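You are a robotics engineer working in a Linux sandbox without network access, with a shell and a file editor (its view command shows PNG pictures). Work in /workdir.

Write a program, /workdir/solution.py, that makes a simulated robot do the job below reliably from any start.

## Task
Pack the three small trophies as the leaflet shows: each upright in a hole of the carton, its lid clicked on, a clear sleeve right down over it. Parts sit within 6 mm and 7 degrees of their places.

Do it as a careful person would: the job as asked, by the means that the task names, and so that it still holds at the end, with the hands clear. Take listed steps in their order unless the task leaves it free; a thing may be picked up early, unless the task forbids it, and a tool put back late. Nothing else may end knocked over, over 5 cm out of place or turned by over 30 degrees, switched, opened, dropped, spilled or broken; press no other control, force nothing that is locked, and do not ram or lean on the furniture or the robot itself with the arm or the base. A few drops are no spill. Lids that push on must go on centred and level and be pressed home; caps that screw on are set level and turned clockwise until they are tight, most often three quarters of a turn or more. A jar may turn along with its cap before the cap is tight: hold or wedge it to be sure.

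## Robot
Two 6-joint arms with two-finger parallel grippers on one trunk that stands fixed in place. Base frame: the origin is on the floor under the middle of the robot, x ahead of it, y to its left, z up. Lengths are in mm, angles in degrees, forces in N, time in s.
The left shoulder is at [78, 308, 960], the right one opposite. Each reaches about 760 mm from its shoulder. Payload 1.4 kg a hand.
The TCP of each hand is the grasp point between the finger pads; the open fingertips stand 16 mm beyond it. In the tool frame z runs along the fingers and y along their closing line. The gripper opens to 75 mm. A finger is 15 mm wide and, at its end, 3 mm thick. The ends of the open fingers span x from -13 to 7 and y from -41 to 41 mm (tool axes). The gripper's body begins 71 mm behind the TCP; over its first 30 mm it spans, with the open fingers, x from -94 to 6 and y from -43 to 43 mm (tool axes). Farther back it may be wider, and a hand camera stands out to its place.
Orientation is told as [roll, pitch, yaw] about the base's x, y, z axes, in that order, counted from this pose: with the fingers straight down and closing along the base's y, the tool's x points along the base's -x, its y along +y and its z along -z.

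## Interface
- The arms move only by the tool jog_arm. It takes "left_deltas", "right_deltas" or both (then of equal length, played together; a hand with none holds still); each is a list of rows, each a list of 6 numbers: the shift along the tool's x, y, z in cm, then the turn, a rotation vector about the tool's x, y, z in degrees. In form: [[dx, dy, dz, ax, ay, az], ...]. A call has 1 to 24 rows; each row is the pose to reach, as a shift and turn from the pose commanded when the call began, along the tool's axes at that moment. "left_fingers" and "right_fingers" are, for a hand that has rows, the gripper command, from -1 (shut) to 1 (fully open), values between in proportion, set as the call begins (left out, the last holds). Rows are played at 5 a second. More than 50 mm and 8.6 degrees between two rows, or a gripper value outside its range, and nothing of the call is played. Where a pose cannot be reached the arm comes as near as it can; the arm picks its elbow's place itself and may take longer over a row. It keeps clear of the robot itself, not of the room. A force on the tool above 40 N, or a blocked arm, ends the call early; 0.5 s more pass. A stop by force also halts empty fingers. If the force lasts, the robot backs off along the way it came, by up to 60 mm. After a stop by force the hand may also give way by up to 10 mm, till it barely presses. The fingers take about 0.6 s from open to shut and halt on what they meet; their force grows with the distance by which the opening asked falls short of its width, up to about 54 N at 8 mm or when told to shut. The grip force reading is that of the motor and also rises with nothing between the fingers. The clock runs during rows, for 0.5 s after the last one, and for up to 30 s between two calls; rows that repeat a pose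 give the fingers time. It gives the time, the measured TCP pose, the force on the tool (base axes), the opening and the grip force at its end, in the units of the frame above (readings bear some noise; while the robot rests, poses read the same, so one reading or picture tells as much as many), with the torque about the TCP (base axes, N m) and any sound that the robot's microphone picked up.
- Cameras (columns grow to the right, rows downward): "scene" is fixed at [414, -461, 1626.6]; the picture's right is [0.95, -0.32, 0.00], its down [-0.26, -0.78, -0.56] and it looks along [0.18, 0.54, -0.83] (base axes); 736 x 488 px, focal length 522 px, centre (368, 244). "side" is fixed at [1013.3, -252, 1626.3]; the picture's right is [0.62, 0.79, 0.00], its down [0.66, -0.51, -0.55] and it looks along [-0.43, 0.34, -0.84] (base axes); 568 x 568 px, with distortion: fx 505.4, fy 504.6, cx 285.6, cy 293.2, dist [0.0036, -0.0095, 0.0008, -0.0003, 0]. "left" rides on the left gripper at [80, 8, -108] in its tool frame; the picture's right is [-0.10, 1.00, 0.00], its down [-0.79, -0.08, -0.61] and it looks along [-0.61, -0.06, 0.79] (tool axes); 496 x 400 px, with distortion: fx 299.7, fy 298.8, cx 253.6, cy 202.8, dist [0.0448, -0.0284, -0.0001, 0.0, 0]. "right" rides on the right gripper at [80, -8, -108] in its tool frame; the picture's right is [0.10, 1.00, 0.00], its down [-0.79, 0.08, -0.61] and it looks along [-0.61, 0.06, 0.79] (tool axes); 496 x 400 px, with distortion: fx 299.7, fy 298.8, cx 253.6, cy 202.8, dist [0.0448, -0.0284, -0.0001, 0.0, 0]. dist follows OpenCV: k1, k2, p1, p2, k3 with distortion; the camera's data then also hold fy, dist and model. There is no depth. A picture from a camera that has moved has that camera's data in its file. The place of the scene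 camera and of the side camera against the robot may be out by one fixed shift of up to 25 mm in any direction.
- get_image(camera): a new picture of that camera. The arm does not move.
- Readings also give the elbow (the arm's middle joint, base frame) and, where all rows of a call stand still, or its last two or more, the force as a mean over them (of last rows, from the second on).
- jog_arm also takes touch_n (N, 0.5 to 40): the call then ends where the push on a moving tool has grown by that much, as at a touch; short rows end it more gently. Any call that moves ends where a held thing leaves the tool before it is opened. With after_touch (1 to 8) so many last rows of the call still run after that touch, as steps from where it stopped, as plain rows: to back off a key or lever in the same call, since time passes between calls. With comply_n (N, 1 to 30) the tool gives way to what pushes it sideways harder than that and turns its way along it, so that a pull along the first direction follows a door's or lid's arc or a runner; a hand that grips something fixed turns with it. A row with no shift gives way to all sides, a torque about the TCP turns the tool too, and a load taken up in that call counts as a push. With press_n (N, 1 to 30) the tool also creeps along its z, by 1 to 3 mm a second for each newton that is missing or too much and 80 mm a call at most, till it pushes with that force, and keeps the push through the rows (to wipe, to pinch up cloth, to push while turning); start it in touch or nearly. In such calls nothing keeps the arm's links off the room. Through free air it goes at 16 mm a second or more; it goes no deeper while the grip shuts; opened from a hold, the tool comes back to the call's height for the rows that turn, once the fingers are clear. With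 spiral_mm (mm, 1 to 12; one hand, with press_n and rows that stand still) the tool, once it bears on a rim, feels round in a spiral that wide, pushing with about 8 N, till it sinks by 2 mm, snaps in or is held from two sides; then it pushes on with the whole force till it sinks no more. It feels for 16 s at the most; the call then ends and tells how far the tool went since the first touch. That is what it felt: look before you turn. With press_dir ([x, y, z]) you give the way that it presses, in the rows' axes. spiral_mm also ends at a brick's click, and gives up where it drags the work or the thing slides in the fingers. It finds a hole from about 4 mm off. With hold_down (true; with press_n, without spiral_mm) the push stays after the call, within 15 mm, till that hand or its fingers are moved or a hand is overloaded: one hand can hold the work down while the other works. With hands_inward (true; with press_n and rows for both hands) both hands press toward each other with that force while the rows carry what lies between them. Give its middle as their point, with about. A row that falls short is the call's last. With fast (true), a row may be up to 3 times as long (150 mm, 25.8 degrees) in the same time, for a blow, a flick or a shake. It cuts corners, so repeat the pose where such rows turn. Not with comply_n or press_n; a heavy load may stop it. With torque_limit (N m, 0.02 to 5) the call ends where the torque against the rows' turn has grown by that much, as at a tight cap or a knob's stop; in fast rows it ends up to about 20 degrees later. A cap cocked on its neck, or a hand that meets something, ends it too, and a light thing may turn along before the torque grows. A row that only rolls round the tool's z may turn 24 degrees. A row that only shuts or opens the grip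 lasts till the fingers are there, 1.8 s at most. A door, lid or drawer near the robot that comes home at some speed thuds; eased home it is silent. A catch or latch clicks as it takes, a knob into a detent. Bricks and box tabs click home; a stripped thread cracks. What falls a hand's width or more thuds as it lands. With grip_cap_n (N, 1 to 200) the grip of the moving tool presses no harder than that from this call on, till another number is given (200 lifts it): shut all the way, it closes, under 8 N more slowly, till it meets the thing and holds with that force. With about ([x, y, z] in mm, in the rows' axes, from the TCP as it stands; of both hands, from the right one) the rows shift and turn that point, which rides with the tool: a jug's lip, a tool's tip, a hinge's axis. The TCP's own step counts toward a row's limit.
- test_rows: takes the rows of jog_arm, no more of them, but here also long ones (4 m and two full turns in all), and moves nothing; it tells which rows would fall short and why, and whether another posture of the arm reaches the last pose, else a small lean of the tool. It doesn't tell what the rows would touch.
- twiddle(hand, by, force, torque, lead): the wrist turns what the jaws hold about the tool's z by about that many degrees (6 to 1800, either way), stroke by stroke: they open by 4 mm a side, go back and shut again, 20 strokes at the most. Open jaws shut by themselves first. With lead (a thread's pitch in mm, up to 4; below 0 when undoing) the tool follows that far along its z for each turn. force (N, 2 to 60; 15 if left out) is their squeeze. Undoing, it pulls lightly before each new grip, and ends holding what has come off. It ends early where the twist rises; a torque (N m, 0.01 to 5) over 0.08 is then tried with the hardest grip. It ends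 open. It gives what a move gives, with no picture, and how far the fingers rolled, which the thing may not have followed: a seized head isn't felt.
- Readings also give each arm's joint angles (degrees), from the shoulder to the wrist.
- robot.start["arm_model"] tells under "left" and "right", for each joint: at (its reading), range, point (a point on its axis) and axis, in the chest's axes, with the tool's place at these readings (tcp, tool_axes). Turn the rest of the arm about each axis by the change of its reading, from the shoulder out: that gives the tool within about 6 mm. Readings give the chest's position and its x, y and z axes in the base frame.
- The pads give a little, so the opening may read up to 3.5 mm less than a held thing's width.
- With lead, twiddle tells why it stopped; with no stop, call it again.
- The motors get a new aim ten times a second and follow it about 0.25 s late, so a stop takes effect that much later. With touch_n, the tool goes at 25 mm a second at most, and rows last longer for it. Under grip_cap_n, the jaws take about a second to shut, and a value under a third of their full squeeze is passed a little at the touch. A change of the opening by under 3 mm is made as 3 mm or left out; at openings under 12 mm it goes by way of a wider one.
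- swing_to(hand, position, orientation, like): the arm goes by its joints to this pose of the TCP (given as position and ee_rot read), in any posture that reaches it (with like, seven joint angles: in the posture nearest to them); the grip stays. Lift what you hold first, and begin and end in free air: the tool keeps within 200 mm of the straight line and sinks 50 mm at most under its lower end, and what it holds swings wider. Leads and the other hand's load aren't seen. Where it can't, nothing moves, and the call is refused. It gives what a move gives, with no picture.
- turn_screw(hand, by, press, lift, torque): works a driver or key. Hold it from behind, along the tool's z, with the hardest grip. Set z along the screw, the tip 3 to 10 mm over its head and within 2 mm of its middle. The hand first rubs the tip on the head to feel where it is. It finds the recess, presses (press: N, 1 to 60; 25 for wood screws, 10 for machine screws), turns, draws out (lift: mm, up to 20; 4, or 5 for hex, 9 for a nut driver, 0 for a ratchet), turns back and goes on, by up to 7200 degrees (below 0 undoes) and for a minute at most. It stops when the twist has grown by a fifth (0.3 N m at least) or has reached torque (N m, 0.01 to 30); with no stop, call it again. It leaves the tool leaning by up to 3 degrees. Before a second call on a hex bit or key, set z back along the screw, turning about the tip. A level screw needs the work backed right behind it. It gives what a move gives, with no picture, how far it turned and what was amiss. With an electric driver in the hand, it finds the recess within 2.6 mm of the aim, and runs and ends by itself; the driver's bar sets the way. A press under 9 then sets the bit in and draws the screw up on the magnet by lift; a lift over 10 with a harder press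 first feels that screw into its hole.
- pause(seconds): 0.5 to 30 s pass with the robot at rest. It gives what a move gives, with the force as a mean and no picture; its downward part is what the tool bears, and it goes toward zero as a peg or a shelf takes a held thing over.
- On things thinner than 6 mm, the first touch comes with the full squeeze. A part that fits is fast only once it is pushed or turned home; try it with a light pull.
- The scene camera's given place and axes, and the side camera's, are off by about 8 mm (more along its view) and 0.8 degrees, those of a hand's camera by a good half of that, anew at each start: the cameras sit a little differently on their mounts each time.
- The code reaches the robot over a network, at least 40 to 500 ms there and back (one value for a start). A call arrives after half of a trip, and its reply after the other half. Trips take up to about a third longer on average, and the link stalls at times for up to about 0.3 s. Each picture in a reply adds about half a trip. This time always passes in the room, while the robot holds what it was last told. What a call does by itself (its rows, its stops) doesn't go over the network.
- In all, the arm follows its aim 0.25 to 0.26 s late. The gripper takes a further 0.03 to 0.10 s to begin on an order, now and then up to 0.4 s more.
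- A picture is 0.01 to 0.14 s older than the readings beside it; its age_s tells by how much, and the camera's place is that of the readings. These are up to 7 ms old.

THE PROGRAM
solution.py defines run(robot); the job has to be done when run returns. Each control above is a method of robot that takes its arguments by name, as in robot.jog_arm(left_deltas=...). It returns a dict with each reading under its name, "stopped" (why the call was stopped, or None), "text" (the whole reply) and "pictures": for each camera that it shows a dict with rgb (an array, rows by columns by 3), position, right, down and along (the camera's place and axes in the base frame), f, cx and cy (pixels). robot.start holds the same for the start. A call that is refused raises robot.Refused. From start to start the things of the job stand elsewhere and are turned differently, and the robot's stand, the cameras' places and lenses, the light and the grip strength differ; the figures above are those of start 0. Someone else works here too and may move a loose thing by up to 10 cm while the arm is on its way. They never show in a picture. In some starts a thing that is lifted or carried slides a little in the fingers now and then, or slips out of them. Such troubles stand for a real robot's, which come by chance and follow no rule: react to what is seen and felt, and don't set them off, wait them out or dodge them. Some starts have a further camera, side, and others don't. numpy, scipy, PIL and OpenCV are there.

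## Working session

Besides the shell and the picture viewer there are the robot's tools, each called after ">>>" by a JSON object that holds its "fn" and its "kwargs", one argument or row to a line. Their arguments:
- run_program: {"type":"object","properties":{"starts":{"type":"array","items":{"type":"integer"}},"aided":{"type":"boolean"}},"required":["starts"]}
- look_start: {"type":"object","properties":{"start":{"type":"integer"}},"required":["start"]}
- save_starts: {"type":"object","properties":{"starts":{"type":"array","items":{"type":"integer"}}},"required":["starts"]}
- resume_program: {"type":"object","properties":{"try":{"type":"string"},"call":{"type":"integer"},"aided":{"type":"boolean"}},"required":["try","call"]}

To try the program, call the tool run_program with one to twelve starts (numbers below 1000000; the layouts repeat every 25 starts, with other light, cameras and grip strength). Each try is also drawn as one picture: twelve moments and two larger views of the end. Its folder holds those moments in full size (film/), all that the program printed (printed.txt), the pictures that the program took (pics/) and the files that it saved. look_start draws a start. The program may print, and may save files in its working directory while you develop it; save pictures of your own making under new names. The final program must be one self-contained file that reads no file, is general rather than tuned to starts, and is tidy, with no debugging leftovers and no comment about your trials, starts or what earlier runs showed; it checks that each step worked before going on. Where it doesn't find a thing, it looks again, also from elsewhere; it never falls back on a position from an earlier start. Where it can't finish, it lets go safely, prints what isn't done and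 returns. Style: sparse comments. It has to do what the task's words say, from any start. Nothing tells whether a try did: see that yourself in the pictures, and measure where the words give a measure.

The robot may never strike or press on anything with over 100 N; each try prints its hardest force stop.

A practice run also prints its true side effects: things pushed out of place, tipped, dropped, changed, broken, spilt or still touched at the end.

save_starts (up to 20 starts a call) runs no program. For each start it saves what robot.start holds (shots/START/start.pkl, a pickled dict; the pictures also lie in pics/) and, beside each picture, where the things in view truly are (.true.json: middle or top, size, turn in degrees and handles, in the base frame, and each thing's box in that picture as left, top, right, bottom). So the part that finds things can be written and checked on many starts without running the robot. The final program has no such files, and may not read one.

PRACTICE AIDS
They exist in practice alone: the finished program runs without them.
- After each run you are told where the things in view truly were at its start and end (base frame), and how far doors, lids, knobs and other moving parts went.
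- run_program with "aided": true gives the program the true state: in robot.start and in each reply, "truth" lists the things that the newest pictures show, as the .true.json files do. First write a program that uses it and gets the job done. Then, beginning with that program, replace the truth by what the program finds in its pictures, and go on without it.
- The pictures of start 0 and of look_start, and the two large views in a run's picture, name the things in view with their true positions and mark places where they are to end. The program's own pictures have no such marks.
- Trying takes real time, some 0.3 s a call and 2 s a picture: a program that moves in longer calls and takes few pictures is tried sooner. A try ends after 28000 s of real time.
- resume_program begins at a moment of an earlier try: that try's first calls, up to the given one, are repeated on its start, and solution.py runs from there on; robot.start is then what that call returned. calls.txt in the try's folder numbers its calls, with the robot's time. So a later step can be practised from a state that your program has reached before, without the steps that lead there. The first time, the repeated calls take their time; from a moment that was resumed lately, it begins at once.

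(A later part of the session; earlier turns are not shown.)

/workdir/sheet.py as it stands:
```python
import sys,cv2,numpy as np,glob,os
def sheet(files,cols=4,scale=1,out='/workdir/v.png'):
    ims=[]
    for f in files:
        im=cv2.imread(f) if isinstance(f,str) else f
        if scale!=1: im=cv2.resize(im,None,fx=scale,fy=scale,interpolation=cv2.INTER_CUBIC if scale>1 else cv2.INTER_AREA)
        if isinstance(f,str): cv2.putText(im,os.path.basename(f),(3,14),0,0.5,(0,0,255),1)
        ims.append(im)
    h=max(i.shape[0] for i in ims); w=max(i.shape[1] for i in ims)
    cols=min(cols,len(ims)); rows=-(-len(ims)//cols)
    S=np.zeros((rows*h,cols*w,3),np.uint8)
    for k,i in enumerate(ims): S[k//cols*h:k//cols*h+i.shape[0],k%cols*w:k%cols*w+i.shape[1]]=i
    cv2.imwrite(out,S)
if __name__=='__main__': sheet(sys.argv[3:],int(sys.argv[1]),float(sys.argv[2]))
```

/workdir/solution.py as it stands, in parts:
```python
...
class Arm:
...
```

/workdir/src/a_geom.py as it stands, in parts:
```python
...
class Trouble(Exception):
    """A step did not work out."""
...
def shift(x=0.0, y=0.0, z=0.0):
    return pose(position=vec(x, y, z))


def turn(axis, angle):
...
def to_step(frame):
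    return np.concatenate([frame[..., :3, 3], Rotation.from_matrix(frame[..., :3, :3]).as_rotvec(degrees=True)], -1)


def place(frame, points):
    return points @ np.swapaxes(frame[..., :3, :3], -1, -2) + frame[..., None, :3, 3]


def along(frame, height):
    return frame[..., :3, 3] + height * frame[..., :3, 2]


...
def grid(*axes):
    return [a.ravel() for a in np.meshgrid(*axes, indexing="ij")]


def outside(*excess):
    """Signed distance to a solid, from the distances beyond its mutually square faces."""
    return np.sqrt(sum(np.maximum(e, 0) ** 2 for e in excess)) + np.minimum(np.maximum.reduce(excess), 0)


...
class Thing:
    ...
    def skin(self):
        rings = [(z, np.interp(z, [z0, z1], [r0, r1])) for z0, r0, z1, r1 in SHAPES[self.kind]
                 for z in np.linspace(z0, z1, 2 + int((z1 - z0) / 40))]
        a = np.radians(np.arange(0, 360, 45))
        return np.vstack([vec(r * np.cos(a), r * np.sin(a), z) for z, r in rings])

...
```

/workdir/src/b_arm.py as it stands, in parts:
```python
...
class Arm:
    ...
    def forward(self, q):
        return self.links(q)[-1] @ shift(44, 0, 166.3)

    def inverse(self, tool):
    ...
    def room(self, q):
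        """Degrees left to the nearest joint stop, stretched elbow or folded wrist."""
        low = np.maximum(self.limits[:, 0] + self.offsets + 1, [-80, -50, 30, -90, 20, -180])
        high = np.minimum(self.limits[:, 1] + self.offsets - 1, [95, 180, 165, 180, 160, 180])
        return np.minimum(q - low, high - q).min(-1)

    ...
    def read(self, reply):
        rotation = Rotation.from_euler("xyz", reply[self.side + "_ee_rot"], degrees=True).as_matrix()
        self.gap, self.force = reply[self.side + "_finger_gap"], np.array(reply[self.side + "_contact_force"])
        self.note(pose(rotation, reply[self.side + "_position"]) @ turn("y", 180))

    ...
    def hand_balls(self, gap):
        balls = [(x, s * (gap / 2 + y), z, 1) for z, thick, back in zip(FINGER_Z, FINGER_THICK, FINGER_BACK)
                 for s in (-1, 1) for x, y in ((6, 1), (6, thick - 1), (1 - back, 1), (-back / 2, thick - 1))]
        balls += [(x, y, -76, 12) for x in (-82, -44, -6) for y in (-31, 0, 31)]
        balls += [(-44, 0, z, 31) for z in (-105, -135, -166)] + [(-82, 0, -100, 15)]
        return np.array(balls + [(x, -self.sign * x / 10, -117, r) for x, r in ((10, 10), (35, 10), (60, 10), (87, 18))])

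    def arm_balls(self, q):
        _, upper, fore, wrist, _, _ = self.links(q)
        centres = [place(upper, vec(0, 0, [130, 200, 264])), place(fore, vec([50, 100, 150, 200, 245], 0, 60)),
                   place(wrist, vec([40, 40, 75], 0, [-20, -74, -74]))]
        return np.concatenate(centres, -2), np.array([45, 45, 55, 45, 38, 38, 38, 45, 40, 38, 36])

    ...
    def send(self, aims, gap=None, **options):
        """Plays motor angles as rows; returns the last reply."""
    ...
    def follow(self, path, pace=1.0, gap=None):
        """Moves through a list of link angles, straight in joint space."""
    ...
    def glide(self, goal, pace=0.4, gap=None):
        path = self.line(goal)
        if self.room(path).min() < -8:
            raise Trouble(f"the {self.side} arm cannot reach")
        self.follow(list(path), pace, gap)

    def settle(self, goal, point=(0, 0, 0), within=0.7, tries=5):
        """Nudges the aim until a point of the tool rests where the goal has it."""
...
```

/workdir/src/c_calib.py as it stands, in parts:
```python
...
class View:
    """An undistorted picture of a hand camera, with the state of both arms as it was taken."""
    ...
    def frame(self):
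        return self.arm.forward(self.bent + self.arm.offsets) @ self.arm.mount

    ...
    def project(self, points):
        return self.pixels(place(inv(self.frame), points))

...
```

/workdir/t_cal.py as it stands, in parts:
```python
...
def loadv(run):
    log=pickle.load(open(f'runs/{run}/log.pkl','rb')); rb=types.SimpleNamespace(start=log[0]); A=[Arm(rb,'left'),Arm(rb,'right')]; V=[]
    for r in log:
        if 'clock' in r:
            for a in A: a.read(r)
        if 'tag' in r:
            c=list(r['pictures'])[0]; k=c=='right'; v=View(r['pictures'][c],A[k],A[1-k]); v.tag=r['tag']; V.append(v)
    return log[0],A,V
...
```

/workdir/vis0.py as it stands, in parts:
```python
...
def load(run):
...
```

```bash
cd /workdir && sed -i 's/FINGER_EDGE = np.array(.*/FINGER_EDGE = np.array([[12, 2.3], [-13, 6.9], [-44, 20.1], [-54, 23.45]])/' src/c_calib.py && python3 t_cal.py | cut -c1-170 && cat > src/e_plan.py <<'E'
# ---------------------------------------------------------------- planning

def grip(height, tilt, azimuth=0.0, depth=0.0):
    """The tool in a part's frame: on its axis, closing across it, tilted away from pointing down it."""
    return shift(z=height) @ turn("z", azimuth) @ turn("y", 180 - np.asarray(tilt)) @ shift(z=depth)


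class Space:
    """What stands where, and how the arms get round it."""

    def __init__(self, arms):
        self.arms, self.things, self.table, self.carton = arms, [], None, None
        self.random = np.random.default_rng(0)

    def other(self, arm):
        return self.arms[arm is self.arms[0]]

    def all(self, kind):
        return [t for t in self.things if t.kind == kind]

    def distance(self, points, skip=()):
        """Distance to the table, the robot's stand, the things and the unexplored space round them."""
        x, y, z = np.moveaxis(place(inv(self.carton.frame), points), -1, 0)
        out = np.minimum.reduce([z, outside(points[..., 0] - 135, points[..., 2] - 905),
                                 outside(points[..., 0] - 110, np.abs(points[..., 1]) - 130),
                                 outside(440 - np.abs(x + 30), z - 85), outside(190 - y, z - 260)])
        for thing in self.things:
            if thing not in skip:
                near = norm(points - thing.middle, axis=-1) < (170 if thing.kind in SHAPES else 280)
                out[near] = np.minimum(out[near], thing.distance(points[near]))
        return out

    def clearance(self, arm, q, gap=None, load=None, skip=(), alone=False):
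        """The least distance of an arm and its load (thing, hold) from all else, for a stack of postures."""
        thing, hold = load or (arm.held, arm.hold)
        balls, tool = arm.hand_balls(arm.gap if gap is None else gap), arm.forward(q)
        if thing:
            balls = np.vstack([balls, np.pad(place(hold, thing.skin()), [(0, 0), (0, 1)])])
        centres, radii = arm.arm_balls(q)
        points, radii = np.concatenate([place(tool, balls[:, :3]), centres], -2), np.r_[balls[:, 3], radii]
        distance = self.distance(points, [thing, *skip])
        if not alone:
            distance = np.minimum(distance, self.other(arm).distance(points))
        return (distance - radii).min(-1)

    def route(self, arm, goal, gap=None, margin=22.0):
        """Postures that lead to the goal; the margin shrinks toward ends that lie close to something."""
        ends = np.array([arm.q, goal])
        marks = vec([0, 87, -44, 0], 0, [0, -117, -166, 100])
        tight, at = self.clearance(arm, ends, gap), place(arm.forward(ends), marks)

        def free(q):
            away = norm(place(arm.forward(q), marks)[:, None] - at, axis=-1).max(-1)
            return self.clearance(arm, q, gap) > np.minimum((tight - 2 + 0.15 * away).min(1), margin)

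        def joined(a, b):
            return free(np.linspace(a, b, 7)[1:-1]).all() and free(np.linspace(a, b, int(np.abs(a - b).sum() / 2.5) + 3)).all()

        if joined(*ends):
            return [goal]
        tools = arm.forward(ends)
        back, up = grid([0, 40, 90], [0, 40, 90, 160])
        vias = [arm.inverse(shift(z=up) @ tool @ shift(z=-back)) for tool in tools]
        blend = ends[0] + self.random.random((240, 1)) * (ends[1] - ends[0])
        vias = np.vstack(vias + [blend + self.random.random((240, 1)) * self.random.normal([0, -35, 0, 0, 0, 0], [25, 20, 30, 40, 15, 15], (240, 6))])
        vias = vias[arm.room(vias) > 0]
        vias = vias[free(vias)]
        lengths = norm((vias[:, None] - ends) * [1, 1, 1, 0.6, 0.5, 0.3], axis=-1)
        reached = [[], []]
        for via in vias[np.argsort(lengths.sum(1))][:90]:
            sees = [joined(end, via) for end in ends]
            if all(sees):
                return [via, goal]
            for k in np.flatnonzero(sees):
                reached[k].append(via)
                for partner in reached[1 - k][-3:]:
                    if joined(via, partner):
                        return [partner, via, goal] if k else [via, partner, goal]
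        if margin > 10:
            return self.route(arm, goal, gap, 8.0)
        raise Trouble(f"no free way for the {arm.side} arm")

    def travel(self, arm, goal, gap=None):
        arm.follow(self.route(arm, goal, None if gap is None else max(gap, arm.gap)), 0.7 if arm.held else 1.0, gap)

    def park(self, arm):
        rest = np.array([-12, -15, 95, 60, 90, 0.0])
        if np.abs(arm.q - rest).max() > 3:
            self.travel(arm, rest)


E
cat > dev.py <<'E'
# ---- dev harness
import pickle, sys, time, traceback
np.set_printoptions(suppress=True, precision=2, linewidth=200)
class Rec:
    def __init__(s, robot):
        s.r = robot; s.start = robot.start; s.Refused = robot.Refused; s.log = [robot.start]; s.last = robot.start
    def __getattr__(s, n):
        def f(**k):
            r = getattr(s.r, n)(**k); r['call'] = (n, dict(k)); s.log.append(r); s.last = r
            if n == 'get_image': r['tag'] = ''; print(f'  #{len(s.log)-1} pic', k['camera'])
            else:
                sd = 'left' if 'left_deltas' in k else 'right'
                ex = {a: b for a, b in r.items() if a not in s.start and 'allow' not in a and a not in ('call', 'truth')}
                print(f'  #{len(s.log)-1} t={r["clock"]}', sd[0], len(k.get(sd + '_deltas', [])), {a: (np.round(b, 2).tolist()) for a, b in k.items() if 'deltas' not in a} or '', 'p', r[sd + '_position'], 'F', r[sd + '_contact_force'], 'gap', r[sd + '_finger_gap'], r[sd + '_finger_force'], r['stopped'] or '', ex or '')
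            sys.stdout.flush()
            return r
        return f
def harness(body):
    def run(robot):
        out = sys.stdout; sys.stdout = open('log.txt', 'w'); rb = Rec(robot)
        try: body(rb)
        except Exception: traceback.print_exc(file=sys.stdout); traceback.print_exc(file=out)
        finally: pickle.dump(rb.log, open('log.pkl', 'wb')); sys.stdout.flush(); sys.stdout = out
    return run
E
cat > aid.py <<'E'
CAL = pickle.load(open('/workdir/cal2.pkl','rb'))
def setup(rb, s):
    A = [Arm(rb,'left'), Arm(rb,'right')]
    for a,(o,m) in zip(A, CAL[s]): a.offsets, a.mount_error = o, m
    W = Space(A); W.rb = rb; W.d = np.array({13:(-7,2,-9),3:(-6.5,0,-11),24:(-17,3.5,-7)}[s],float); sync(W); return W, A[0], A[1]
KIND = {'three-cell carton':'carton','small crate':'crate','small trophy':'trophy','small lid':'lid','clear sleeve':'sleeve'}
def sync(W):
    for t in W.rb.last['truth']:
        k = KIND.get(t['name'])
        if not k: continue
        c = np.array(t['centre']) + W.d
        old = [u for u in W.all(k) if norm(along(u.frame,t['size'][2]/2)-c) < (40 if k in SHAPES else 200)]
        f = shift(*c) @ turn('z', t['yaw'] + (188 if k=='trophy' else 0)) @ turn('y', t['tilt']) @ shift(z=-t['size'][2]/2)
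        if old: old[0].frame = f
        else: W.things.append(Thing(k, f))
    W.carton = W.all('carton')[0]; W.table = W.carton.frame[2,3]
def show(W, *kinds):
    print('TRUTH', [(KIND[t['name']][:2], *[int(v) for v in t['centre']], int(t['yaw']), t['tilt']) for t in W.rb.last['truth'] if KIND.get(t['name']) in kinds])
E
cat > build.sh <<'E'
#!/bin/bash
cd /workdir; cat src/[a-z]_*.py "$@" > solution.py; python3 -m py_compile solution.py
E
chmod +x build.sh
cat >> t_cal.py <<'E'
    CAL=globals().setdefault('CAL',{}); CAL[int(run.split('start')[1])]=[(a.offsets,a.mount_error) for a in A]; pickle.dump(CAL,open('cal2.pkl','wb'))
E
python3 t_cal.py >/dev/null
python3 - <<'E'
exec(open('/workdir/t_cal.py').read().split("if __name__")[0])
for f in ['src/e_plan.py','dev.py','aid.py']: exec(open('/workdir/'+f).read())
st,A,V=loadv('007_start13')
rb=types.SimpleNamespace(start=st,last=st)
W,L,R=setup(rb,13)
for t in W.things: print(t.kind,t.frame[:3,3],t.frame[:3,2],t.frame[:3,1])
for a,b in zip(A,W.arms): a.offsets,a.mount_error=b.offsets,b.mount_error
from sheet import sheet
ims=[]
for v in [View(st['pictures']['left'],L,R),View(st['pictures']['right'],R,L),V[3],V[30]]:
    im=cv2.resize(v.rgb[...,::-1],None,fx=2,fy=2)
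    for t in W.things:
        P=t.skin() if t.kind in SHAPES else vec([-81,0,81],0,26)
        for p in v.project(place(t.frame,P)): cv2.circle(im,tuple(np.clip(p*2+.5,-1e4,1e4).astype(int)),2,(0,0,255),-1)
    ims.append(im)
sheet(ims,2,0.8)
E
```

```text
[-0.7  -7.2   3.61  0.    0.    0.  ] 0.2111425896773833
[ -2.99   3.9  -12.18   0.     0.     0.  ] 0.3654531384490427
(np.float64(0.36431621469573516), np.float64(4750.708144442078)) 4.320128679275513
[ 0.4   0.65 -0.42  1.4   1.93 -2.  ] [-0.45 -7.76  3.31  0.02  0.    0.08] [-1.17 -1.07 -1.26 -1.54 -1.44 -1.26 -1.29 -2.05 -1.17] [-1.36 -1.45]
[ 1.33  0.58 -0.53  1.23  3.1   3.17] [ -2.3    5.14 -15.25   0.12  -0.34  -0.09] [-0.59 -0.55 -0.5   0.06  0.06  0.32 -0.3  -0.54  0.23] [0.59 1.85]
(np.float64(0.36887672754757866), np.float64(4729.899056270488))
[ 0.4   0.61 -0.34  1.37  1.95 -2.49] [-1.54 -7.49  4.39  0.05  0.29 -0.27] [-0.22 -0.06 -0.15 -0.52 -0.33  0.01  0.14 -0.56  0.39] [-0.34 -1.49]
[ 1.35  0.54 -0.57  1.28  3.09  3.24] [ -2.37   4.7  -13.72   0.13  -0.31  -0.12] [-0.28 -0.22 -0.15  0.12  0.13  0.41 -0.05 -0.28  0.5 ] [0.16 1.33]
[ 7.05 -2.44 -0.1   0.    0.    0.  ] 0.39951833283504257
[ 3.52  1.31 -7.63  0.    0.    0.  ] 0.42595863941827405
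(np.float64(0.45470249671899826), np.float64(3863.5600006565055)) 3.929389238357544
[ 0.19  0.93 -0.24  0.09  0.98 -1.35] [ 7.22 -1.49 -2.79  0.06  0.05 -0.11] [-0.52 -0.54 -0.51 -0.02  0.01  0.15 -0.16 -0.55  0.1 ] [0.56 1.58]
[-0.45  1.07 -0.08  0.19 -0.84  1.79] [  4.48   2.52 -10.52   0.02  -0.44  -0.4 ] [-0.45 -0.11 -0.23  0.54  0.33  0.94  0.1  -0.04  1.02] [1.66 2.2 ]
(np.float64(0.4531666097700302), np.float64(3854.1474945086075))
[ 0.2   0.91 -0.27  0.14  1.   -1.94] [ 5.69 -2.13 -1.15  0.04  0.4  -0.51] [-0.08 -0.07 -0.01 -0.02  0.01  0.15  0.1  -0.29  0.37] [0.3  0.06]
[-0.45  0.97 -0.07  0.23 -0.84  1.64] [ 4.62  1.68 -8.52  0.01 -0.55 -0.22] [-0.29  0.05 -0.06  0.19 -0.05  0.51 -0.08 -0.23  0.82] [0.26 1.34]
[-1.05 -0.58 -0.67  0.    0.    0.  ] 0.20836079256541135
[ 0.24  2.49 -2.7   0.    0.    0.  ] 0.381506935020808
(np.float64(0.37878573585046255), np.float64(4355.909240990923)) 3.8085787296295166
[-0.84  0.71 -0.08  3.36 -0.56 -1.63] [-1.41 -1.26 -1.31 -0.31  0.21  0.26] [-0.57 -0.46 -0.39 -0.63 -0.59 -0.53 -0.63 -1.11 -0.31] [-0.22 -0.19]
[ 0.44  0.3   0.44  1.2  -0.76 -2.03] [ 0.72  1.24 -3.17 -0.65 -0.08 -0.15] [-0.39 -0.43 -0.38 -0.47 -0.44 -0.24 -0.34 -0.92 -0.13] [ 0.51 -0.71]
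(np.float64(0.3827030202347409), np.float64(4340.489787914135))
[-0.85  0.7  -0.01  3.31 -0.56 -1.85] [-1.78 -1.13 -0.78 -0.29  0.34  0.08] [-0.11  0.03  0.14 -0.12 -0.04  0.09  0.05 -0.41  0.42] [ 0.35 -0.16]
[ 0.48  0.32  0.45  1.17 -0.76 -2.49] [ 1.39  1.25 -2.57 -0.64 -0.35  0.24] [-0.03 -0.05  0.03 -0.15 -0.09  0.15  0.13 -0.43  0.37] [-0.02 -0.05]
carton [378.   3. 729.] [0. 0. 1.] [ 1.   -0.05  0.  ]
trophy [349.96 401.18 751.51] [ 0.99 -0.07  0.09] [0.07 1.   0.  ]
sleeve [ 348. -277.  733.] [0. 0. 1.] [1.   0.02 0.  ]
trophy [494.31 331.7  751.51] [-0.97 -0.22  0.09] [ 0.22 -0.97  0.  ]
sleeve [ 450. -275.  733.] [0. 0. 1.] [1.   0.02 0.  ]
trophy [342.69 217.3  751.51] [0.97 0.22 0.09] [-0.22  0.97  0.  ]
sleeve [ 552. -273.  733.] [0. 0. 1.] [1.   0.02 0.  ]
lid [ 358. -185.  733.] [0. 0. 1.] [1.   0.02 0.  ]
lid [ 448. -183.  733.] [0. 0. 1.] [1.   0.02 0.  ]
lid [ 538. -182.  733.] [0. 0. 1.] [1.   0.02 0.  ]
crate [421. 315. 729.] [0. 0. 1.] [ 1.   -0.05  0.  ]
```

View /workdir/v.png

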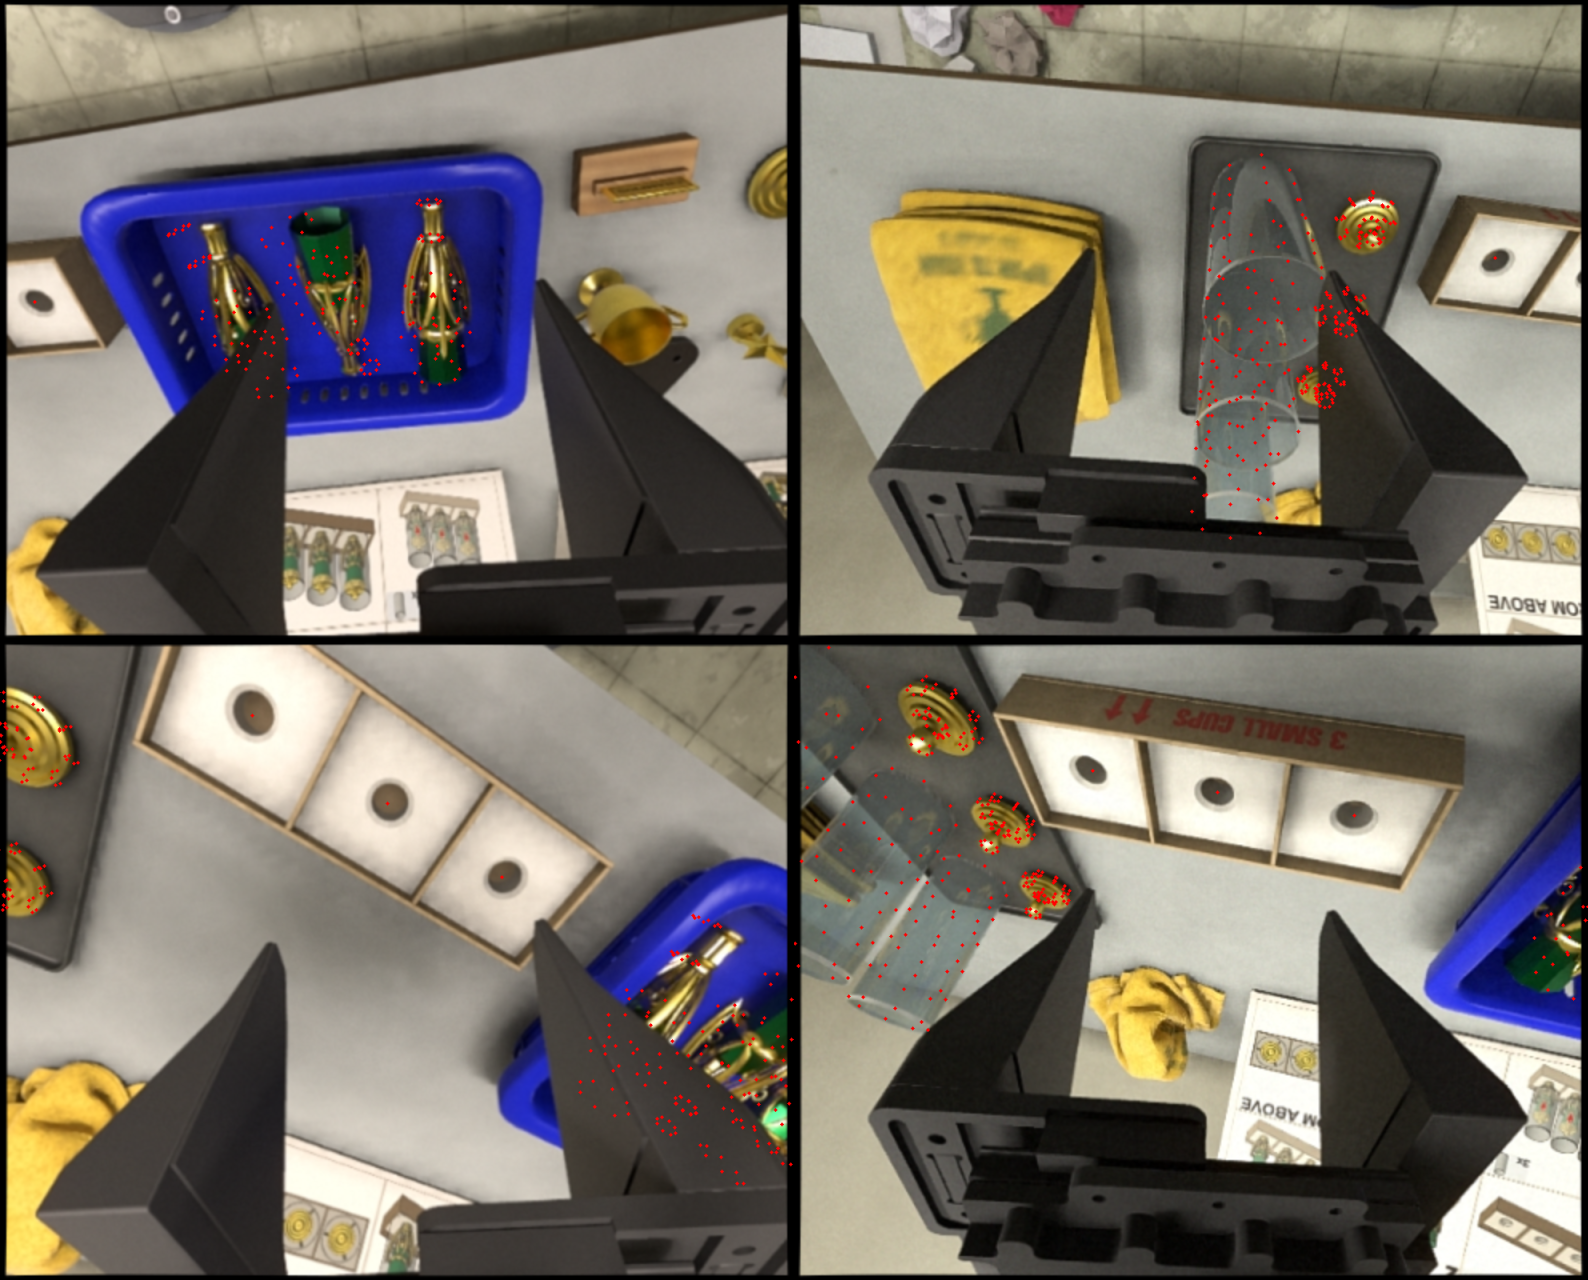

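```bash
cd /workdir && sed -i "s/(188 if k=='trophy' else 0)/((188 if t['centre'][1]>380 else 172) if k=='trophy' else 0)/" aid.py && cat > exp.py <<'E'
def at(p, pitch, yaw=0): return shift(*p) @ grip(0, pitch, yaw)
def go(W, a, T, gap=None, back=35):
    print('go', a.inverse(T), 'room', a.room(a.inverse(T)))
    W.travel(a, a.inverse(T @ shift(z=-back)), gap); a.glide(T); a.settle(T); print('  err', to_step(inv(T) @ a.tool))
def body(rb):
    W, L, R = setup(rb, 13)
    pic = lambda a: rb.get_image(camera=a.side)
    W.park(R)
    T = at([480, 90, W.table + 24], 25, -30); go(W, L, T, 0)
    for i in range(9):
        L.send([L.inverse(shift(z=-2) @ L.forward(L.aim))]); print('TOUCH', L.tool[2,3] - W.table, L.forward(L.aim)[2,3] - L.forward(L.motor)[2,3], L.aim - L.motor)
    L.glide(T)
    tr = W.all('trophy')[0]
    for h in (12, 35, 55, 70, 85, 100, 112, 125, 138):
        T = at(along(tr.frame, h), 5, -4)
        if h == 12: go(W, L, T, 72, 70)
        else: L.glide(T); L.settle(T)
        L.send([L.aim] * 8, 0, grip_cap_n=8); g = L.gap; pic(L); L.send([L.aim] * 4, 0, grip_cap_n=30); print('PROFILE', h, g, L.gap); show(W, 'trophy')
        L.send([L.aim] * 2, 72)
    T = at(along(tr.frame, 133), 5, -4); L.glide(T); L.settle(T)
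    L.send([L.aim] * 8, 0, grip_cap_n=15); L.glide(shift(z=25) @ T); pic(L); show(W, 'trophy')
    for n in (8, 5, 3, 2, 1):
        L.send([L.aim] * 6, 0, grip_cap_n=n); pic(L); show(W, 'trophy')
    L.glide(T); L.send([L.aim] * 2, 72); L.glide(shift(z=60) @ T); W.park(L)
    lid = W.all('lid')[0]
    for h in (46, 40, 35, 30):
        T = lid.frame @ grip(h, 0, 60)
        if h == 46: go(W, R, T, 30, 40)
        else: R.glide(T); R.settle(T)
        R.send([R.aim] * 8, 0, grip_cap_n=15); print('LID', h, R.gap); pic(R); show(W, 'lid'); R.send([R.aim] * 2, 30)
    R.glide(shift(z=60) @ T)
    sl = W.all('sleeve')[0]
    T = sl.frame @ grip(150, 20, 0); go(W, R, T, 75, 45)
    for n in (3, 5, 8):
        R.send([R.aim] * 8, 0, grip_cap_n=n); print('SLEEVE', n, R.gap); pic(R); show(W, 'sleeve')
    R.glide(shift(z=20) @ T); pic(R); show(W, 'sleeve'); R.glide(T); R.send([R.aim] * 2, 75); R.glide(shift(z=50) @ T); W.park(R)
run = harness(body)
E
./build.sh dev.py aid.py exp.py
```

```text
(no output)
```

>>> {"fn": "run_program", "kwargs": {
  "starts": [13],
  "aided": true
}}

```text
start 13: the program ran to its end; ended at 173 s after 109 calls; force stops 0; side effects: small sleeve is still touched; picture: runs/009_start13/film.png
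truly, at the start (base frame, mm): three-cell carton middle [385.0, 1.0, 757.0], turned -93.0 degrees; small trophy middle [431.0, 394.0, 767.0], turned 168.0 degrees; clear sleeve middle [355.0, -279.0, 822.0], turned -89.0 degrees; small trophy middle [429.0, 313.0, 767.0], turned 5.0 degrees; clear sleeve middle [457.0, -277.0, 822.0], turned -89.0 degrees; small trophy middle [422.0, 232.0, 767.0], turned -175.0 degrees; clear sleeve middle [559.0, -275.0, 822.0], turned -89.0 degrees; small lid middle [365.0, -187.0, 761.0], turned -89.0 degrees; small lid middle [455.0, -185.0, 761.0], turned -89.0 degrees; small lid middle [545.0, -184.0, 761.0], turned -89.0 degrees; small crate middle [428.0, 313.0, 768.0], turned -93.0 degrees; champion plate middle [363.0, 543.0, 773.0], turned -90.0 degrees; slotted block middle [363.0, 543.0, 753.0], turned -90.0 degrees; two-handled cup middle [463.0, 534.0, 774.0], turned -90.0 degrees; sleeve tray middle [456.0, -237.0, 744.0], turned -89.0 degrees; folded yellow t-shirt middle [484.0, -487.0, 790.0], turned -90.0 degrees
truly, at the end (base frame, mm): three-cell carton middle [385.0, 1.0, 757.0], turned -93.0 degrees; small trophy middle [472.0, 389.0, 767.0], turned 168.0 degrees; clear sleeve middle [355.0, -279.0, 822.0], turned -89.0 degrees; small trophy middle [449.0, 303.0, 767.0], turned 3.0 degrees; clear sleeve middle [466.0, -278.0, 822.0], turned -90.0 degrees; small trophy middle [438.0, 221.0, 767.0], turned -176.0 degrees; clear sleeve middle [559.0, -275.0, 822.0], turned -89.0 degrees; small lid middle [365.0, -187.0, 761.0], turned -89.0 degrees; small lid middle [455.0, -185.0, 761.0], turned -89.0 degrees; small lid middle [545.0, -184.0, 761.0], turned -89.0 degrees; sleeve tray middle [456.0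, -237.0, 744.0], turned -89.0 degrees; folded yellow t-shirt middle [492.0, -481.0, 769.0], turned -88.0 degrees; folded yellow t-shirt middle [484.0, -487.0, 790.0], turned -90.0 degrees; folded yellow t-shirt middle [484.0, -490.0, 748.0], turned -91.0 degrees; small crate middle [448.0, 314.0, 768.0], turned -97.0 degrees; champion plate middle [363.0, 543.0, 773.0], turned -90.0 degrees
Traceback (most recent call last):
  File "solution.py", line 641, in run
    try: body(rb)
         ~~~~^^^^
  File "solution.py", line 690, in body
    if h == 46: go(W, R, T, 30, 40)
                ~~^^^^^^^^^^^^^^^^^
  File "solution.py", line 666, in go
    W.travel(a, a.inverse(T @ shift(z=-back)), gap); a.glide(T); a.settle(T); print('  err', to_step(inv(T) @ a.tool))
                                                     ~~~~~~~^^^
  File "solution.py", line 295, in glide
    self.follow(list(path), pace, gap)
    ~~~~~~~~~~~^^^^^^^^^^^^^^^^^^^^^^^
  File "solution.py", line 283, in follow
    raise Trouble(f"the {self.side} arm was held up ({reply['stopped']})")
<run_path>.Trouble: the right arm was held up (None)
```

```bash
cd /workdir && cut -c1-190 runs/009_start13/log.txt | sed "s/'left_fingers'/f/;s/'right_fingers'/f/;s/'grip_cap_n'/cap/;s/  */ /g" | grep -v pic
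```

```text
 #1 t=2.1 r 7 p [360.7, -365.2, 1108.8] F [1.0, -0.1, 0.5] gap 74.9 0.1 
go [26.33 45.69 95.96 13.39 88.45 -3.33] room 65.96452007968396
 #2 t=5.8 l 14 {f: -1.0} p [473.0, 90.3, 794.9] F [0.1, 0.6, 1.3] gap 0.0 43.1 
 #3 t=7.6 l 5 p [486.9, 82.7, 761.9] F [-2.1, 1.3, 1.5] gap 0.0 42.3 
 #4 t=8.5 l 1 p [486.4, 80.6, 762.1] F [0.2, 0.0, 0.9] gap 0.0 43.4 
 err [-0.16 -0.18 0.37 -0.07 -0.13 -0.04]
 #5 t=9.4 l 1 p [486.3, 79.3, 761.3] F [-0.5, 2.0, 0.4] gap 0.0 43.3 
TOUCH 22.91263380468604 -1.7995717817935883 [-0.06 0.4 -0.35 0.25 -0.21 0.01]
 #6 t=10.3 l 1 p [486.4, 79.6, 760.1] F [-1.0, 1.0, 1.7] gap 0.0 43.3 
TOUCH 21.71480418597025 -2.5995717817936566 [-0.02 0.52 -0.35 0.14 -0.24 -0.06]
 #7 t=11.2 l 1 p [486.4, 79.4, 760.1] F [0.3, -0.3, 1.0] gap 0.0 42.9 
TOUCH 21.70231299492582 -4.59957178179377 [-0.05 0.82 -0.41 -0.01 -0.25 -0.08]
 #8 t=12.2 l 1 p [486.3, 79.1, 760.0] F [1.4, -0.7, 2.0] gap 0.0 42.8 
TOUCH 21.599970955678828 -6.4995717817937475 [-0.08 1.07 -0.35 -0.32 -0.22 -0.02]
 #9 t=13.1 l 1 p [486.3, 79.3, 759.8] F [-2.3, 1.8, 4.1] gap 0.0 43.1 
TOUCH 21.414472261802644 -8.29957178179393 [-0.06 1.28 -0.2 -0.77 -0.26 -0.09]
 #10 t=14.0 l 1 p [486.6, 79.2, 759.6] F [-4.0, 2.1, 4.9] gap 0.0 43.1 
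TOUCH 21.196713905594834 -10.099571781793884 [-0.06 1.53 -0.2 -0.92 -0.26 -0.09]
 #11 t=14.9 l 1 p [486.4, 79.0, 759.3] F [-7.6, 4.0, 8.4] gap 0.0 43.3 
TOUCH 20.908086151603243 -11.799571781794157 [-0.09 1.72 -0.06 -1.36 -0.22 -0.02]
 #12 t=15.9 l 1 p [486.6, 79.2, 759.4] F [-4.1, 1.6, 6.8] gap 0.0 42.8 
TOUCH 20.996690524116957 -13.899571781793838 [-0.06 2.05 -0.14 -1.51 -0.26 -0.09]
 #13 t=16.9 l 1 p [486.7, 79.5, 759.2] F [-5.3, 3.3, 8.6] gap 0.0 43.0 
TOUCH 20.796949816361916 -15.699571781794248 [-0.02 2.31 -0.12 -1.79 -0.24 -0.05]
 #14 t=18.3 l 3 p [486.5, 81.9, 760.7] F [0.6, -1.0, -1.1] gap 0.0 43.0 
go [-16.53 33.71 116.79 24.81 88.25 -20.46] room 48.21080307079127
 #15 t=22.5 l 16 {f: 0.92} p [364.4, 397.7, 825.5] F [1.9, 0.6, 0.0] gap 72.0 0.1 
 #16 t=24.7 l 7 p [371.4, 397.8, 762.5] F [-5.0, -1.1, 7.2] gap 72.0 0.1 
 #17 t=25.6 l 1 p [372.0, 396.9, 761.7] F [-7.4, -3.6, 9.9] gap 72.0 0.0 
 #18 t=26.6 l 1 p [372.0, 397.4, 761.6] F [-2.0, -1.3, 12.2] gap 72.0 0.0 
 #19 t=27.5 l 1 p [372.1, 397.3, 761.2] F [-0.3, 0.9, 16.3] gap 72.0 0.0 
 #20 t=28.4 l 1 p [371.5, 398.7, 761.0] F [1.7, -1.2, 18.8] gap 72.0 0.0 
 #21 t=29.4 l 1 p [371.5, 398.7, 760.8] F [-0.3, -0.5, 22.6] gap 72.0 0.1 
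 err [-0.68 0.5 -4.4 -0.01 -0.16 0.02]
 #22 t=36.5 l 8 {cap: 8, f: -1.0} p [372.0, 397.7, 760.8] F [-0.3, 0.6, 20.9] gap 70.1 6.8 {'left_mean force': [-0.8, 0.02, 21.06], 'right_mean force': [0.12, 0.7, -1
 #24 t=38.4 l 4 {cap: 30, f: -1.0} p [373.0, 398.8, 761.1] F [-2.2, -2.0, 22.1] gap 51.5 6.6 {'left_mean force': [-1.49, -0.87, 21.51], 'right_mean force': [0.26, 0.9
PROFILE 12 70.1 51.5
TRUTH [('tr', 432, 395, 767, -175, 85), ('tr', 430, 315, 767, -13, 85), ('tr', 422, 234, 767, -175, 85)]
 #25 t=39.7 l 2 {f: 0.92} p [375.8, 401.2, 761.5] F [-1.7, -1.7, 20.5] gap 70.4 0.0 {'left_mean force': [-1.26, -1.15, 20.65], 'right_mean force': [0.15, 0.76, -1.22]}
 #26 t=41.5 l 5 p [388.4, 397.7, 763.1] F [0.7, 2.9, 0.7] gap 71.4 0.0 
 #27 t=42.4 l 1 p [388.7, 397.5, 762.5] F [-1.9, 1.5, 5.5] gap 71.4 0.1 
 #28 t=43.4 l 1 p [389.5, 396.8, 762.2] F [-1.8, 3.0, 7.3] gap 71.4 0.0 
 #29 t=44.4 l 1 p [389.8, 396.4, 761.9] F [-1.4, 3.2, 10.6] gap 71.4 0.1 
 #30 t=45.3 l 1 p [390.2, 395.8, 761.8] F [-5.8, 3.4, 12.7] gap 71.4 0.1 
 #31 t=46.2 l 1 p [390.5, 395.6, 761.7] F [-2.6, 3.4, 14.6] gap 71.0 0.1 
 #32 t=52.0 l 8 {cap: 8, f: -1.0} p [397.7, 392.5, 761.8] F [-2.4, 1.3, 14.5] gap 31.0 5.2 {'left_mean force': [-3.31, 1.74, 14.23], 'right_mean force': [0.11, 0.79, 
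 #34 t=53.8 l 4 {cap: 30, f: -1.0} p [397.8, 392.5, 761.8] F [-3.9, 0.5, 12.6] gap 30.7 25.6 {'left_mean force': [-4.17, 0.41, 13.04], 'right_mean force': [0.21, 0.85
PROFILE 35 31.0 30.7
TRUTH [('tr', 440, 390, 767, -179, 85), ('tr', 435, 312, 767, 4, 85), ('tr', 427, 231, 767, 167, 85)]
 #35 t=55.2 l 2 {f: 0.92} p [408.4, 392.6, 762.4] F [-4.4, -0.7, 13.0] gap 71.4 0.1 {'left_mean force': [-4.17, 0.11, 13.19], 'right_mean force': [0.34, 0.64, -1.15]}
 #36 t=56.8 l 4 p [411.3, 394.2, 763.2] F [-3.3, -0.3, 2.1] gap 72.3 0.0 
 #37 t=57.7 l 1 p [411.9, 393.8, 762.3] F [-5.2, -0.4, 4.8] gap 72.3 0.0 
 #38 t=58.6 l 1 p [412.0, 393.9, 762.3] F [-2.9, 0.6, 4.4] gap 72.3 0.1 
 #39 t=59.6 l 1 p [412.3, 394.7, 762.6] F [5.2, 1.0, 5.4] gap 72.3 0.2 
 #40 t=60.5 l 1 p [412.5, 393.9, 762.3] F [1.4, 0.9, 6.9] gap 72.3 0.1 
 #41 t=61.4 l 1 p [412.3, 394.6, 762.5] F [1.8, 0.6, 6.3] gap 72.3 0.1 
 #42 t=66.8 l 8 {cap: 8, f: -1.0} p [416.5, 394.1, 762.6] F [-3.0, -0.9, 7.2] gap 34.6 8.0 {'left_mean force': [-1.52, -0.2, 7.35], 'right_mean force': [0.15, 0.75, -
 #44 t=68.6 l 4 {cap: 30, f: -1.0} p [416.9, 394.5, 762.7] F [-2.8, -0.6, 8.0] gap 33.0 25.9 {'left_mean force': [-4.36, -0.86, 7.78], 'right_mean force': [0.3, 0.75,
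PROFILE 55 34.6 33.0
TRUTH [('tr', 455, 389, 767, 171, 85), ('tr', 445, 307, 767, 3, 85), ('tr', 435, 226, 767, 167, 85)]
 #45 t=70.0 l 2 {f: 0.92} p [421.0, 396.3, 763.3] F [-3.0, 0.0, 6.1] gap 72.0 0.1 {'left_mean force': [-3.09, 0.03, 6.23], 'right_mean force': [0.02, 0.5, -1.08]}
 #46 t=71.4 l 3 p [424.1, 393.7, 763.7] F [-3.1, -0.9, 1.6] gap 72.0 0.1 
 #47 t=72.4 l 1 p [428.5, 393.1, 762.7] F [-5.2, -0.3, 3.3] gap 72.0 0.0 
 #48 t=73.3 l 1 p [428.8, 393.2, 763.1] F [2.6, 0.6, 0.2] gap 72.0 0.1 
 #49 t=74.2 l 1 p [428.8, 392.8, 763.2] F [0.1, 0.5, 1.4] gap 72.0 0.1 
 #50 t=78.8 l 8 {cap: 8, f: -1.0} p [431.4, 391.9, 763.4] F [1.2, 0.1, 1.2] gap 38.7 7.1 {'left_mean force': [1.19, 0.7, 1.46], 'right_mean force': [0.11, 0.71, -1.0]
 #52 t=80.6 l 4 {cap: 30, f: -1.0} p [431.7, 391.8, 764.2] F [-2.4, 0.3, 2.8] gap 31.4 26.4 {'left_mean force': [-1.09, 0.06, 1.97], 'right_mean force': [0.11, 0.73, 
PROFILE 70 38.7 31.4
TRUTH [('tr', 472, 388, 767, 176, 85), ('tr', 448, 303, 767, 3, 85), ('tr', 438, 221, 767, -176, 85)]
 #53 t=82.0 l 2 {f: 0.92} p [432.6, 391.9, 764.3] F [0.5, 0.6, 1.1] gap 71.4 0.1 {'left_mean force': [-0.35, 0.52, 1.09], 'right_mean force': [0.28, 0.68, -0.91]}
 #54 t=83.3 l 3 p [444.1, 392.4, 763.5] F [-2.4, 0.2, 0.3] gap 71.4 0.0 
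 #55 t=84.2 l 1 p [445.0, 391.0, 763.7] F [-3.1, -1.1, 0.3] gap 71.4 0.1 
 #56 t=85.1 l 1 p [445.2, 392.6, 764.1] F [4.0, 0.6, -1.3] gap 71.4 0.1 
 #57 t=86.0 l 1 p [444.1, 391.7, 763.4] F [4.2, 0.5, 1.6] gap 71.4 0.0 
 #58 t=87.0 l 1 p [443.8, 393.1, 763.6] F [3.3, 0.5, -0.9] gap 71.4 0.0 
 #59 t=91.6 l 8 {cap: 8, f: -1.0} p [442.3, 393.1, 763.6] F [-0.5, 0.0, 0.0] gap 38.4 6.1 {'left_mean force': [0.99, 0.02, -0.47], 'right_mean force': [0.19, 0.81, -0
 #61 t=93.5 l 4 {cap: 30, f: -1.0} p [440.0, 392.8, 764.0] F [0.0, 0.3, 0.9] gap 36.2 27.7 {'left_mean force': [-0.46, -0.15, 0.52], 'right_mean force': [0.16, 0.68, 
PROFILE 85 38.4 36.2
TRUTH [('tr', 472, 388, 767, 174, 85), ('tr', 449, 303, 767, -15, 85), ('tr', 438, 220, 767, -176, 85)]
 #62 t=94.8 l 2 {f: 0.92} p [440.4, 392.9, 763.7] F [0.6, 0.0, -0.8] gap 72.3 0.1 {'left_mean force': [1.31, 0.05, -0.53], 'right_mean force': [0.32, 0.74, -1.01]}
 #63 t=96.3 l 3 p [458.3, 390.9, 764.7] F [-9.4, -0.4, 1.4] gap 72.3 0.1 
 #64 t=97.2 l 1 p [458.8, 390.8, 765.2] F [-0.8, -0.3, 0.1] gap 72.3 0.1 
 #65 t=101.8 l 8 {cap: 8, f: -1.0} p [459.3, 390.4, 769.8] F [1.3, 0.9, 1.6] gap 40.6 6.4 {'left_mean force': [0.26, 0.24, 1.03], 'right_mean force': [0.13, 0.64, -1.
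 #67 t=103.6 l 4 {cap: 30, f: -1.0} p [459.2, 390.8, 769.8] F [-0.5, -0.8, 1.6] gap 40.0 27.9 {'left_mean force': [-0.37, -0.18, 1.56], 'right_mean force': [0.54, 0.7
PROFILE 100 40.6 40.0
TRUTH [('tr', 473, 394, 770, 126, 83), ('tr', 449, 303, 767, 3, 85), ('tr', 438, 221, 767, -176, 85)]
 #68 t=105.0 l 2 {f: 0.92} p [459.0, 390.4, 769.3] F [-2.0, -0.6, 1.6] gap 72.0 0.1 {'left_mean force': [-3.58, -0.6, 1.68], 'right_mean force': [0.09, 0.48, -1.1]}
 #69 t=106.3 l 3 p [470.3, 390.9, 766.7] F [-7.8, -1.5, 0.7] gap 72.0 0.0 
 #70 t=107.3 l 1 p [471.9, 388.9, 766.6] F [-5.9, -0.1, 0.4] gap 72.0 0.0 
 #71 t=108.3 l 1 p [470.8, 389.2, 766.6] F [7.7, 3.4, -1.2] gap 72.0 0.1 
 #72 t=109.2 l 1 p [470.1, 389.9, 766.4] F [-1.6, -1.0, -0.2] gap 72.0 0.1 
 #73 t=110.2 l 1 p [469.8, 391.0, 766.4] F [-1.8, 0.2, -0.2] gap 72.0 0.1 
 #74 t=111.1 l 1 p [473.6, 390.9, 769.7] F [5.7, 1.2, -1.1] gap 72.0 0.1 
 #75 t=116.2 l 8 {cap: 8, f: -1.0} p [473.5, 392.4, 772.1] F [-0.1, -0.1, 1.8] gap 31.7 10.4 {'left_mean force': [0.28, -0.14, 0.69], 'right_mean force': [0.08, 0.84,
 #77 t=118.1 l 4 {cap: 30, f: -1.0} p [473.5, 392.3, 772.1] F [-1.3, -0.9, 1.9] gap 31.4 25.4 {'left_mean force': [-1.86, -1.02, 1.33], 'right_mean force': [0.14, 0.6
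PROFILE 112 31.7 31.4
TRUTH [('tr', 473, 389, 767, 174, 85), ('tr', 449, 303, 767, 3, 85), ('tr', 438, 221, 767, -176, 85)]
 #78 t=119.4 l 2 {f: 0.92} p [473.5, 392.3, 772.1] F [-0.5, -1.6, 2.5] gap 71.4 0.0 {'left_mean force': [-1.27, -0.59, 1.17], 'right_mean force': [0.32, 0.71, -1.01]}
 #79 t=120.8 l 3 p [484.4, 389.1, 768.6] F [4.1, 1.8, -0.6] gap 71.4 0.0 
 #80 t=125.7 l 8 {cap: 8, f: -1.0} p [484.2, 389.5, 772.3] F [-1.8, -0.3, 0.9] gap 33.9 5.3 {'left_mean force': [-0.65, 0.11, 1.3], 'right_mean force': [0.2, 0.83, -1
 #82 t=127.6 l 4 {cap: 30, f: -1.0} p [484.5, 389.8, 772.4] F [1.2, 0.4, 2.8] gap 33.3 27.6 {'left_mean force': [2.19, 0.74, 2.19], 'right_mean force': [0.26, 0.83, -
PROFILE 125 33.9 33.3
TRUTH [('tr', 473, 388, 767, 178, 85), ('tr', 449, 304, 767, 3, 85), ('tr', 438, 221, 767, -176, 85)]
 #83 t=129.2 l 2 {f: 0.92} p [484.5, 388.9, 771.1] F [1.1, -0.1, 0.5] gap 72.3 0.0 {'left_mean force': [1.96, 0.72, 1.28], 'right_mean force': [0.23, 0.75, -0.93]}
 #84 t=130.5 l 3 p [497.0, 388.2, 769.2] F [-5.7, -0.7, 0.3] gap 72.3 0.0 
 #85 t=135.3 l 8 {cap: 8, f: -1.0} p [497.8, 387.9, 772.8] F [-2.9, 0.4, 2.2] gap 36.5 5.2 {'left_mean force': [-1.67, -0.26, 1.12], 'right_mean force': [0.12, 0.65, 
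 #87 t=137.1 l 4 {cap: 30, f: -1.0} p [497.8, 388.4, 772.8] F [-2.3, -0.2, 2.0] gap 35.8 27.4 {'left_mean force': [-0.56, -0.24, 1.65], 'right_mean force': [0.12, 0.4
PROFILE 138 36.5 35.8
TRUTH [('tr', 473, 388, 767, 174, 85), ('tr', 449, 303, 767, 3, 85), ('tr', 438, 221, 767, -176, 85)]
 #88 t=138.6 l 2 {f: 0.92} p [498.0, 388.2, 772.8] F [0.0, 0.2, 2.1] gap 72.0 0.1 {'left_mean force': [0.19, 0.34, 1.02], 'right_mean force': [0.25, 0.69, -0.77]}
 #89 t=139.8 l 2 p [491.0, 388.1, 768.0] F [9.6, 2.4, -2.4] gap 72.0 0.2 
 #90 t=140.7 l 1 p [491.4, 389.7, 769.5] F [-5.4, -1.5, 0.5] gap 72.0 0.0 
 #91 t=145.6 l 8 {cap: 15, f: -1.0} p [492.6, 391.2, 773.3] F [0.2, -0.3, 0.4] gap 35.2 9.1 {'left_mean force': [0.22, -0.27, -0.18], 'right_mean force': [0.21, 0.78,
 #92 t=147.0 l 3 p [490.1, 389.0, 792.0] F [-1.0, -1.0, -1.5] gap 35.2 9.9 
TRUTH [('tr', 470, 389, 786, 172, 85), ('tr', 449, 303, 767, 3, 85), ('tr', 438, 221, 767, -176, 85)]
 #94 t=149.3 l 6 {cap: 8, f: -1.0} p [490.1, 389.0, 791.9] F [-0.3, -0.3, -1.2] gap 35.2 9.0 {'left_mean force': [-0.17, -0.04, -1.2], 'right_mean force': [0.09, 0.58
TRUTH [('tr', 470, 389, 786, 172, 85), ('tr', 449, 303, 767, 3, 85), ('tr', 438, 221, 767, -176, 85)]
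 #96 t=151.5 l 6 {cap: 5, f: -1.0} p [491.3, 389.6, 794.0] F [2.8, 0.9, -1.3] gap 35.2 6.5 {'left_mean force': [2.42, 0.83, -0.85], 'right_mean force': [0.14, 0.45, -
TRUTH [('tr', 471, 389, 788, 174, 85), ('tr', 449, 303, 767, 3, 85), ('tr', 438, 221, 767, -176, 85)]
 #98 t=153.8 l 6 {cap: 3, f: -1.0} p [491.3, 389.6, 794.0] F [2.7, 0.5, -0.7] gap 35.2 6.5 {'left_mean force': [3.12, 0.8, -0.79], 'right_mean force': [0.3, 0.55, -1.
TRUTH [('tr', 471, 389, 788, 174, 85), ('tr', 449, 303, 767, 3, 85), ('tr', 438, 221, 767, -176, 85)]
 #100 t=156.1 l 6 {cap: 2, f: -1.0} p [491.3, 389.3, 794.0] F [3.0, 1.1, -1.1] gap 35.5 6.0 {'left_mean force': [2.96, 0.95, -0.5], 'right_mean force': [0.04, 0.59, -
TRUTH [('tr', 471, 389, 788, 175, 85), ('tr', 449, 303, 767, 3, 85), ('tr', 438, 221, 767, -176, 85)]
 #102 t=158.5 l 6 {cap: 1, f: -1.0} p [491.4, 390.3, 796.6] F [-10.1, -3.3, 0.6] gap 35.5 6.0 {'left_mean force': [1.24, 0.35, -0.85], 'right_mean force': [0.22, 0.72
TRUTH [('tr', 473, 389, 790, 176, 85), ('tr', 449, 303, 767, 3, 85), ('tr', 438, 221, 767, -176, 85)]
 #104 t=160.9 l 4 p [491.4, 390.2, 772.7] F [-0.2, -0.5, 2.7] gap 35.5 4.9 
 #105 t=162.2 l 2 {f: 0.92} p [491.4, 390.0, 772.7] F [-1.1, 0.0, 2.0] gap 72.3 0.1 {'left_mean force': [-0.39, 0.09, 1.97], 'right_mean force': [0.06, 0.88, -1.01]}
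 #106 t=164.4 l 7 p [489.9, 389.6, 827.0] F [-1.8, -0.7, -1.3] gap 72.3 0.0 
 #107 t=167.3 l 11 p [361.0, 358.3, 1111.7] F [2.9, 1.4, 5.0] gap 72.3 0.1 
go [ 15.56 31.69 112.99 35.31 90. 44.56] room 52.00627627228411
 #108 t=170.4 r 11 {f: -0.2} p [387.9, -186.4, 848.3] F [-2.6, -0.4, 13.7] gap 30.1 0.6 
 #109 t=172.7 r 8 p [400.0, -193.4, 834.8] F [-7.0, 0.6, 29.6] gap 30.4 1.1 
Traceback (most recent call last):
 File "solution.py", line 641, in run
 try: body(rb)
 ~~~~^^^^
 File "solution.py", line 690, in body
 if h == 46: go(W, R, T, 30, 40)
 ~~^^^^^^^^^^^^^^^^^
 File "solution.py", line 666, in go
 W.travel(a, a.inverse(T @ shift(z=-back)), gap); a.glide(T); a.settle(T); print(' err', to_step(inv(T) @ a.tool))
 ~~~~~~~^^^
 File "solution.py", line 295, in glide
 self.follow(list(path), pace, gap)
 ~~~~~~~~~~~^^^^^^^^^^^^^^^^^^^^^^^
 File "solution.py", line 283, in follow
 raise Trouble(f"the {self.side} arm was held up ({reply['stopped']})")
<run_path>.Trouble: the right arm was held up (None)
```

```bash
cd /workdir && python3 sheet.py 5 0.7 $(ls runs/009_start13/pics/*left.png | tail -15)
```

```text
(no output)
```

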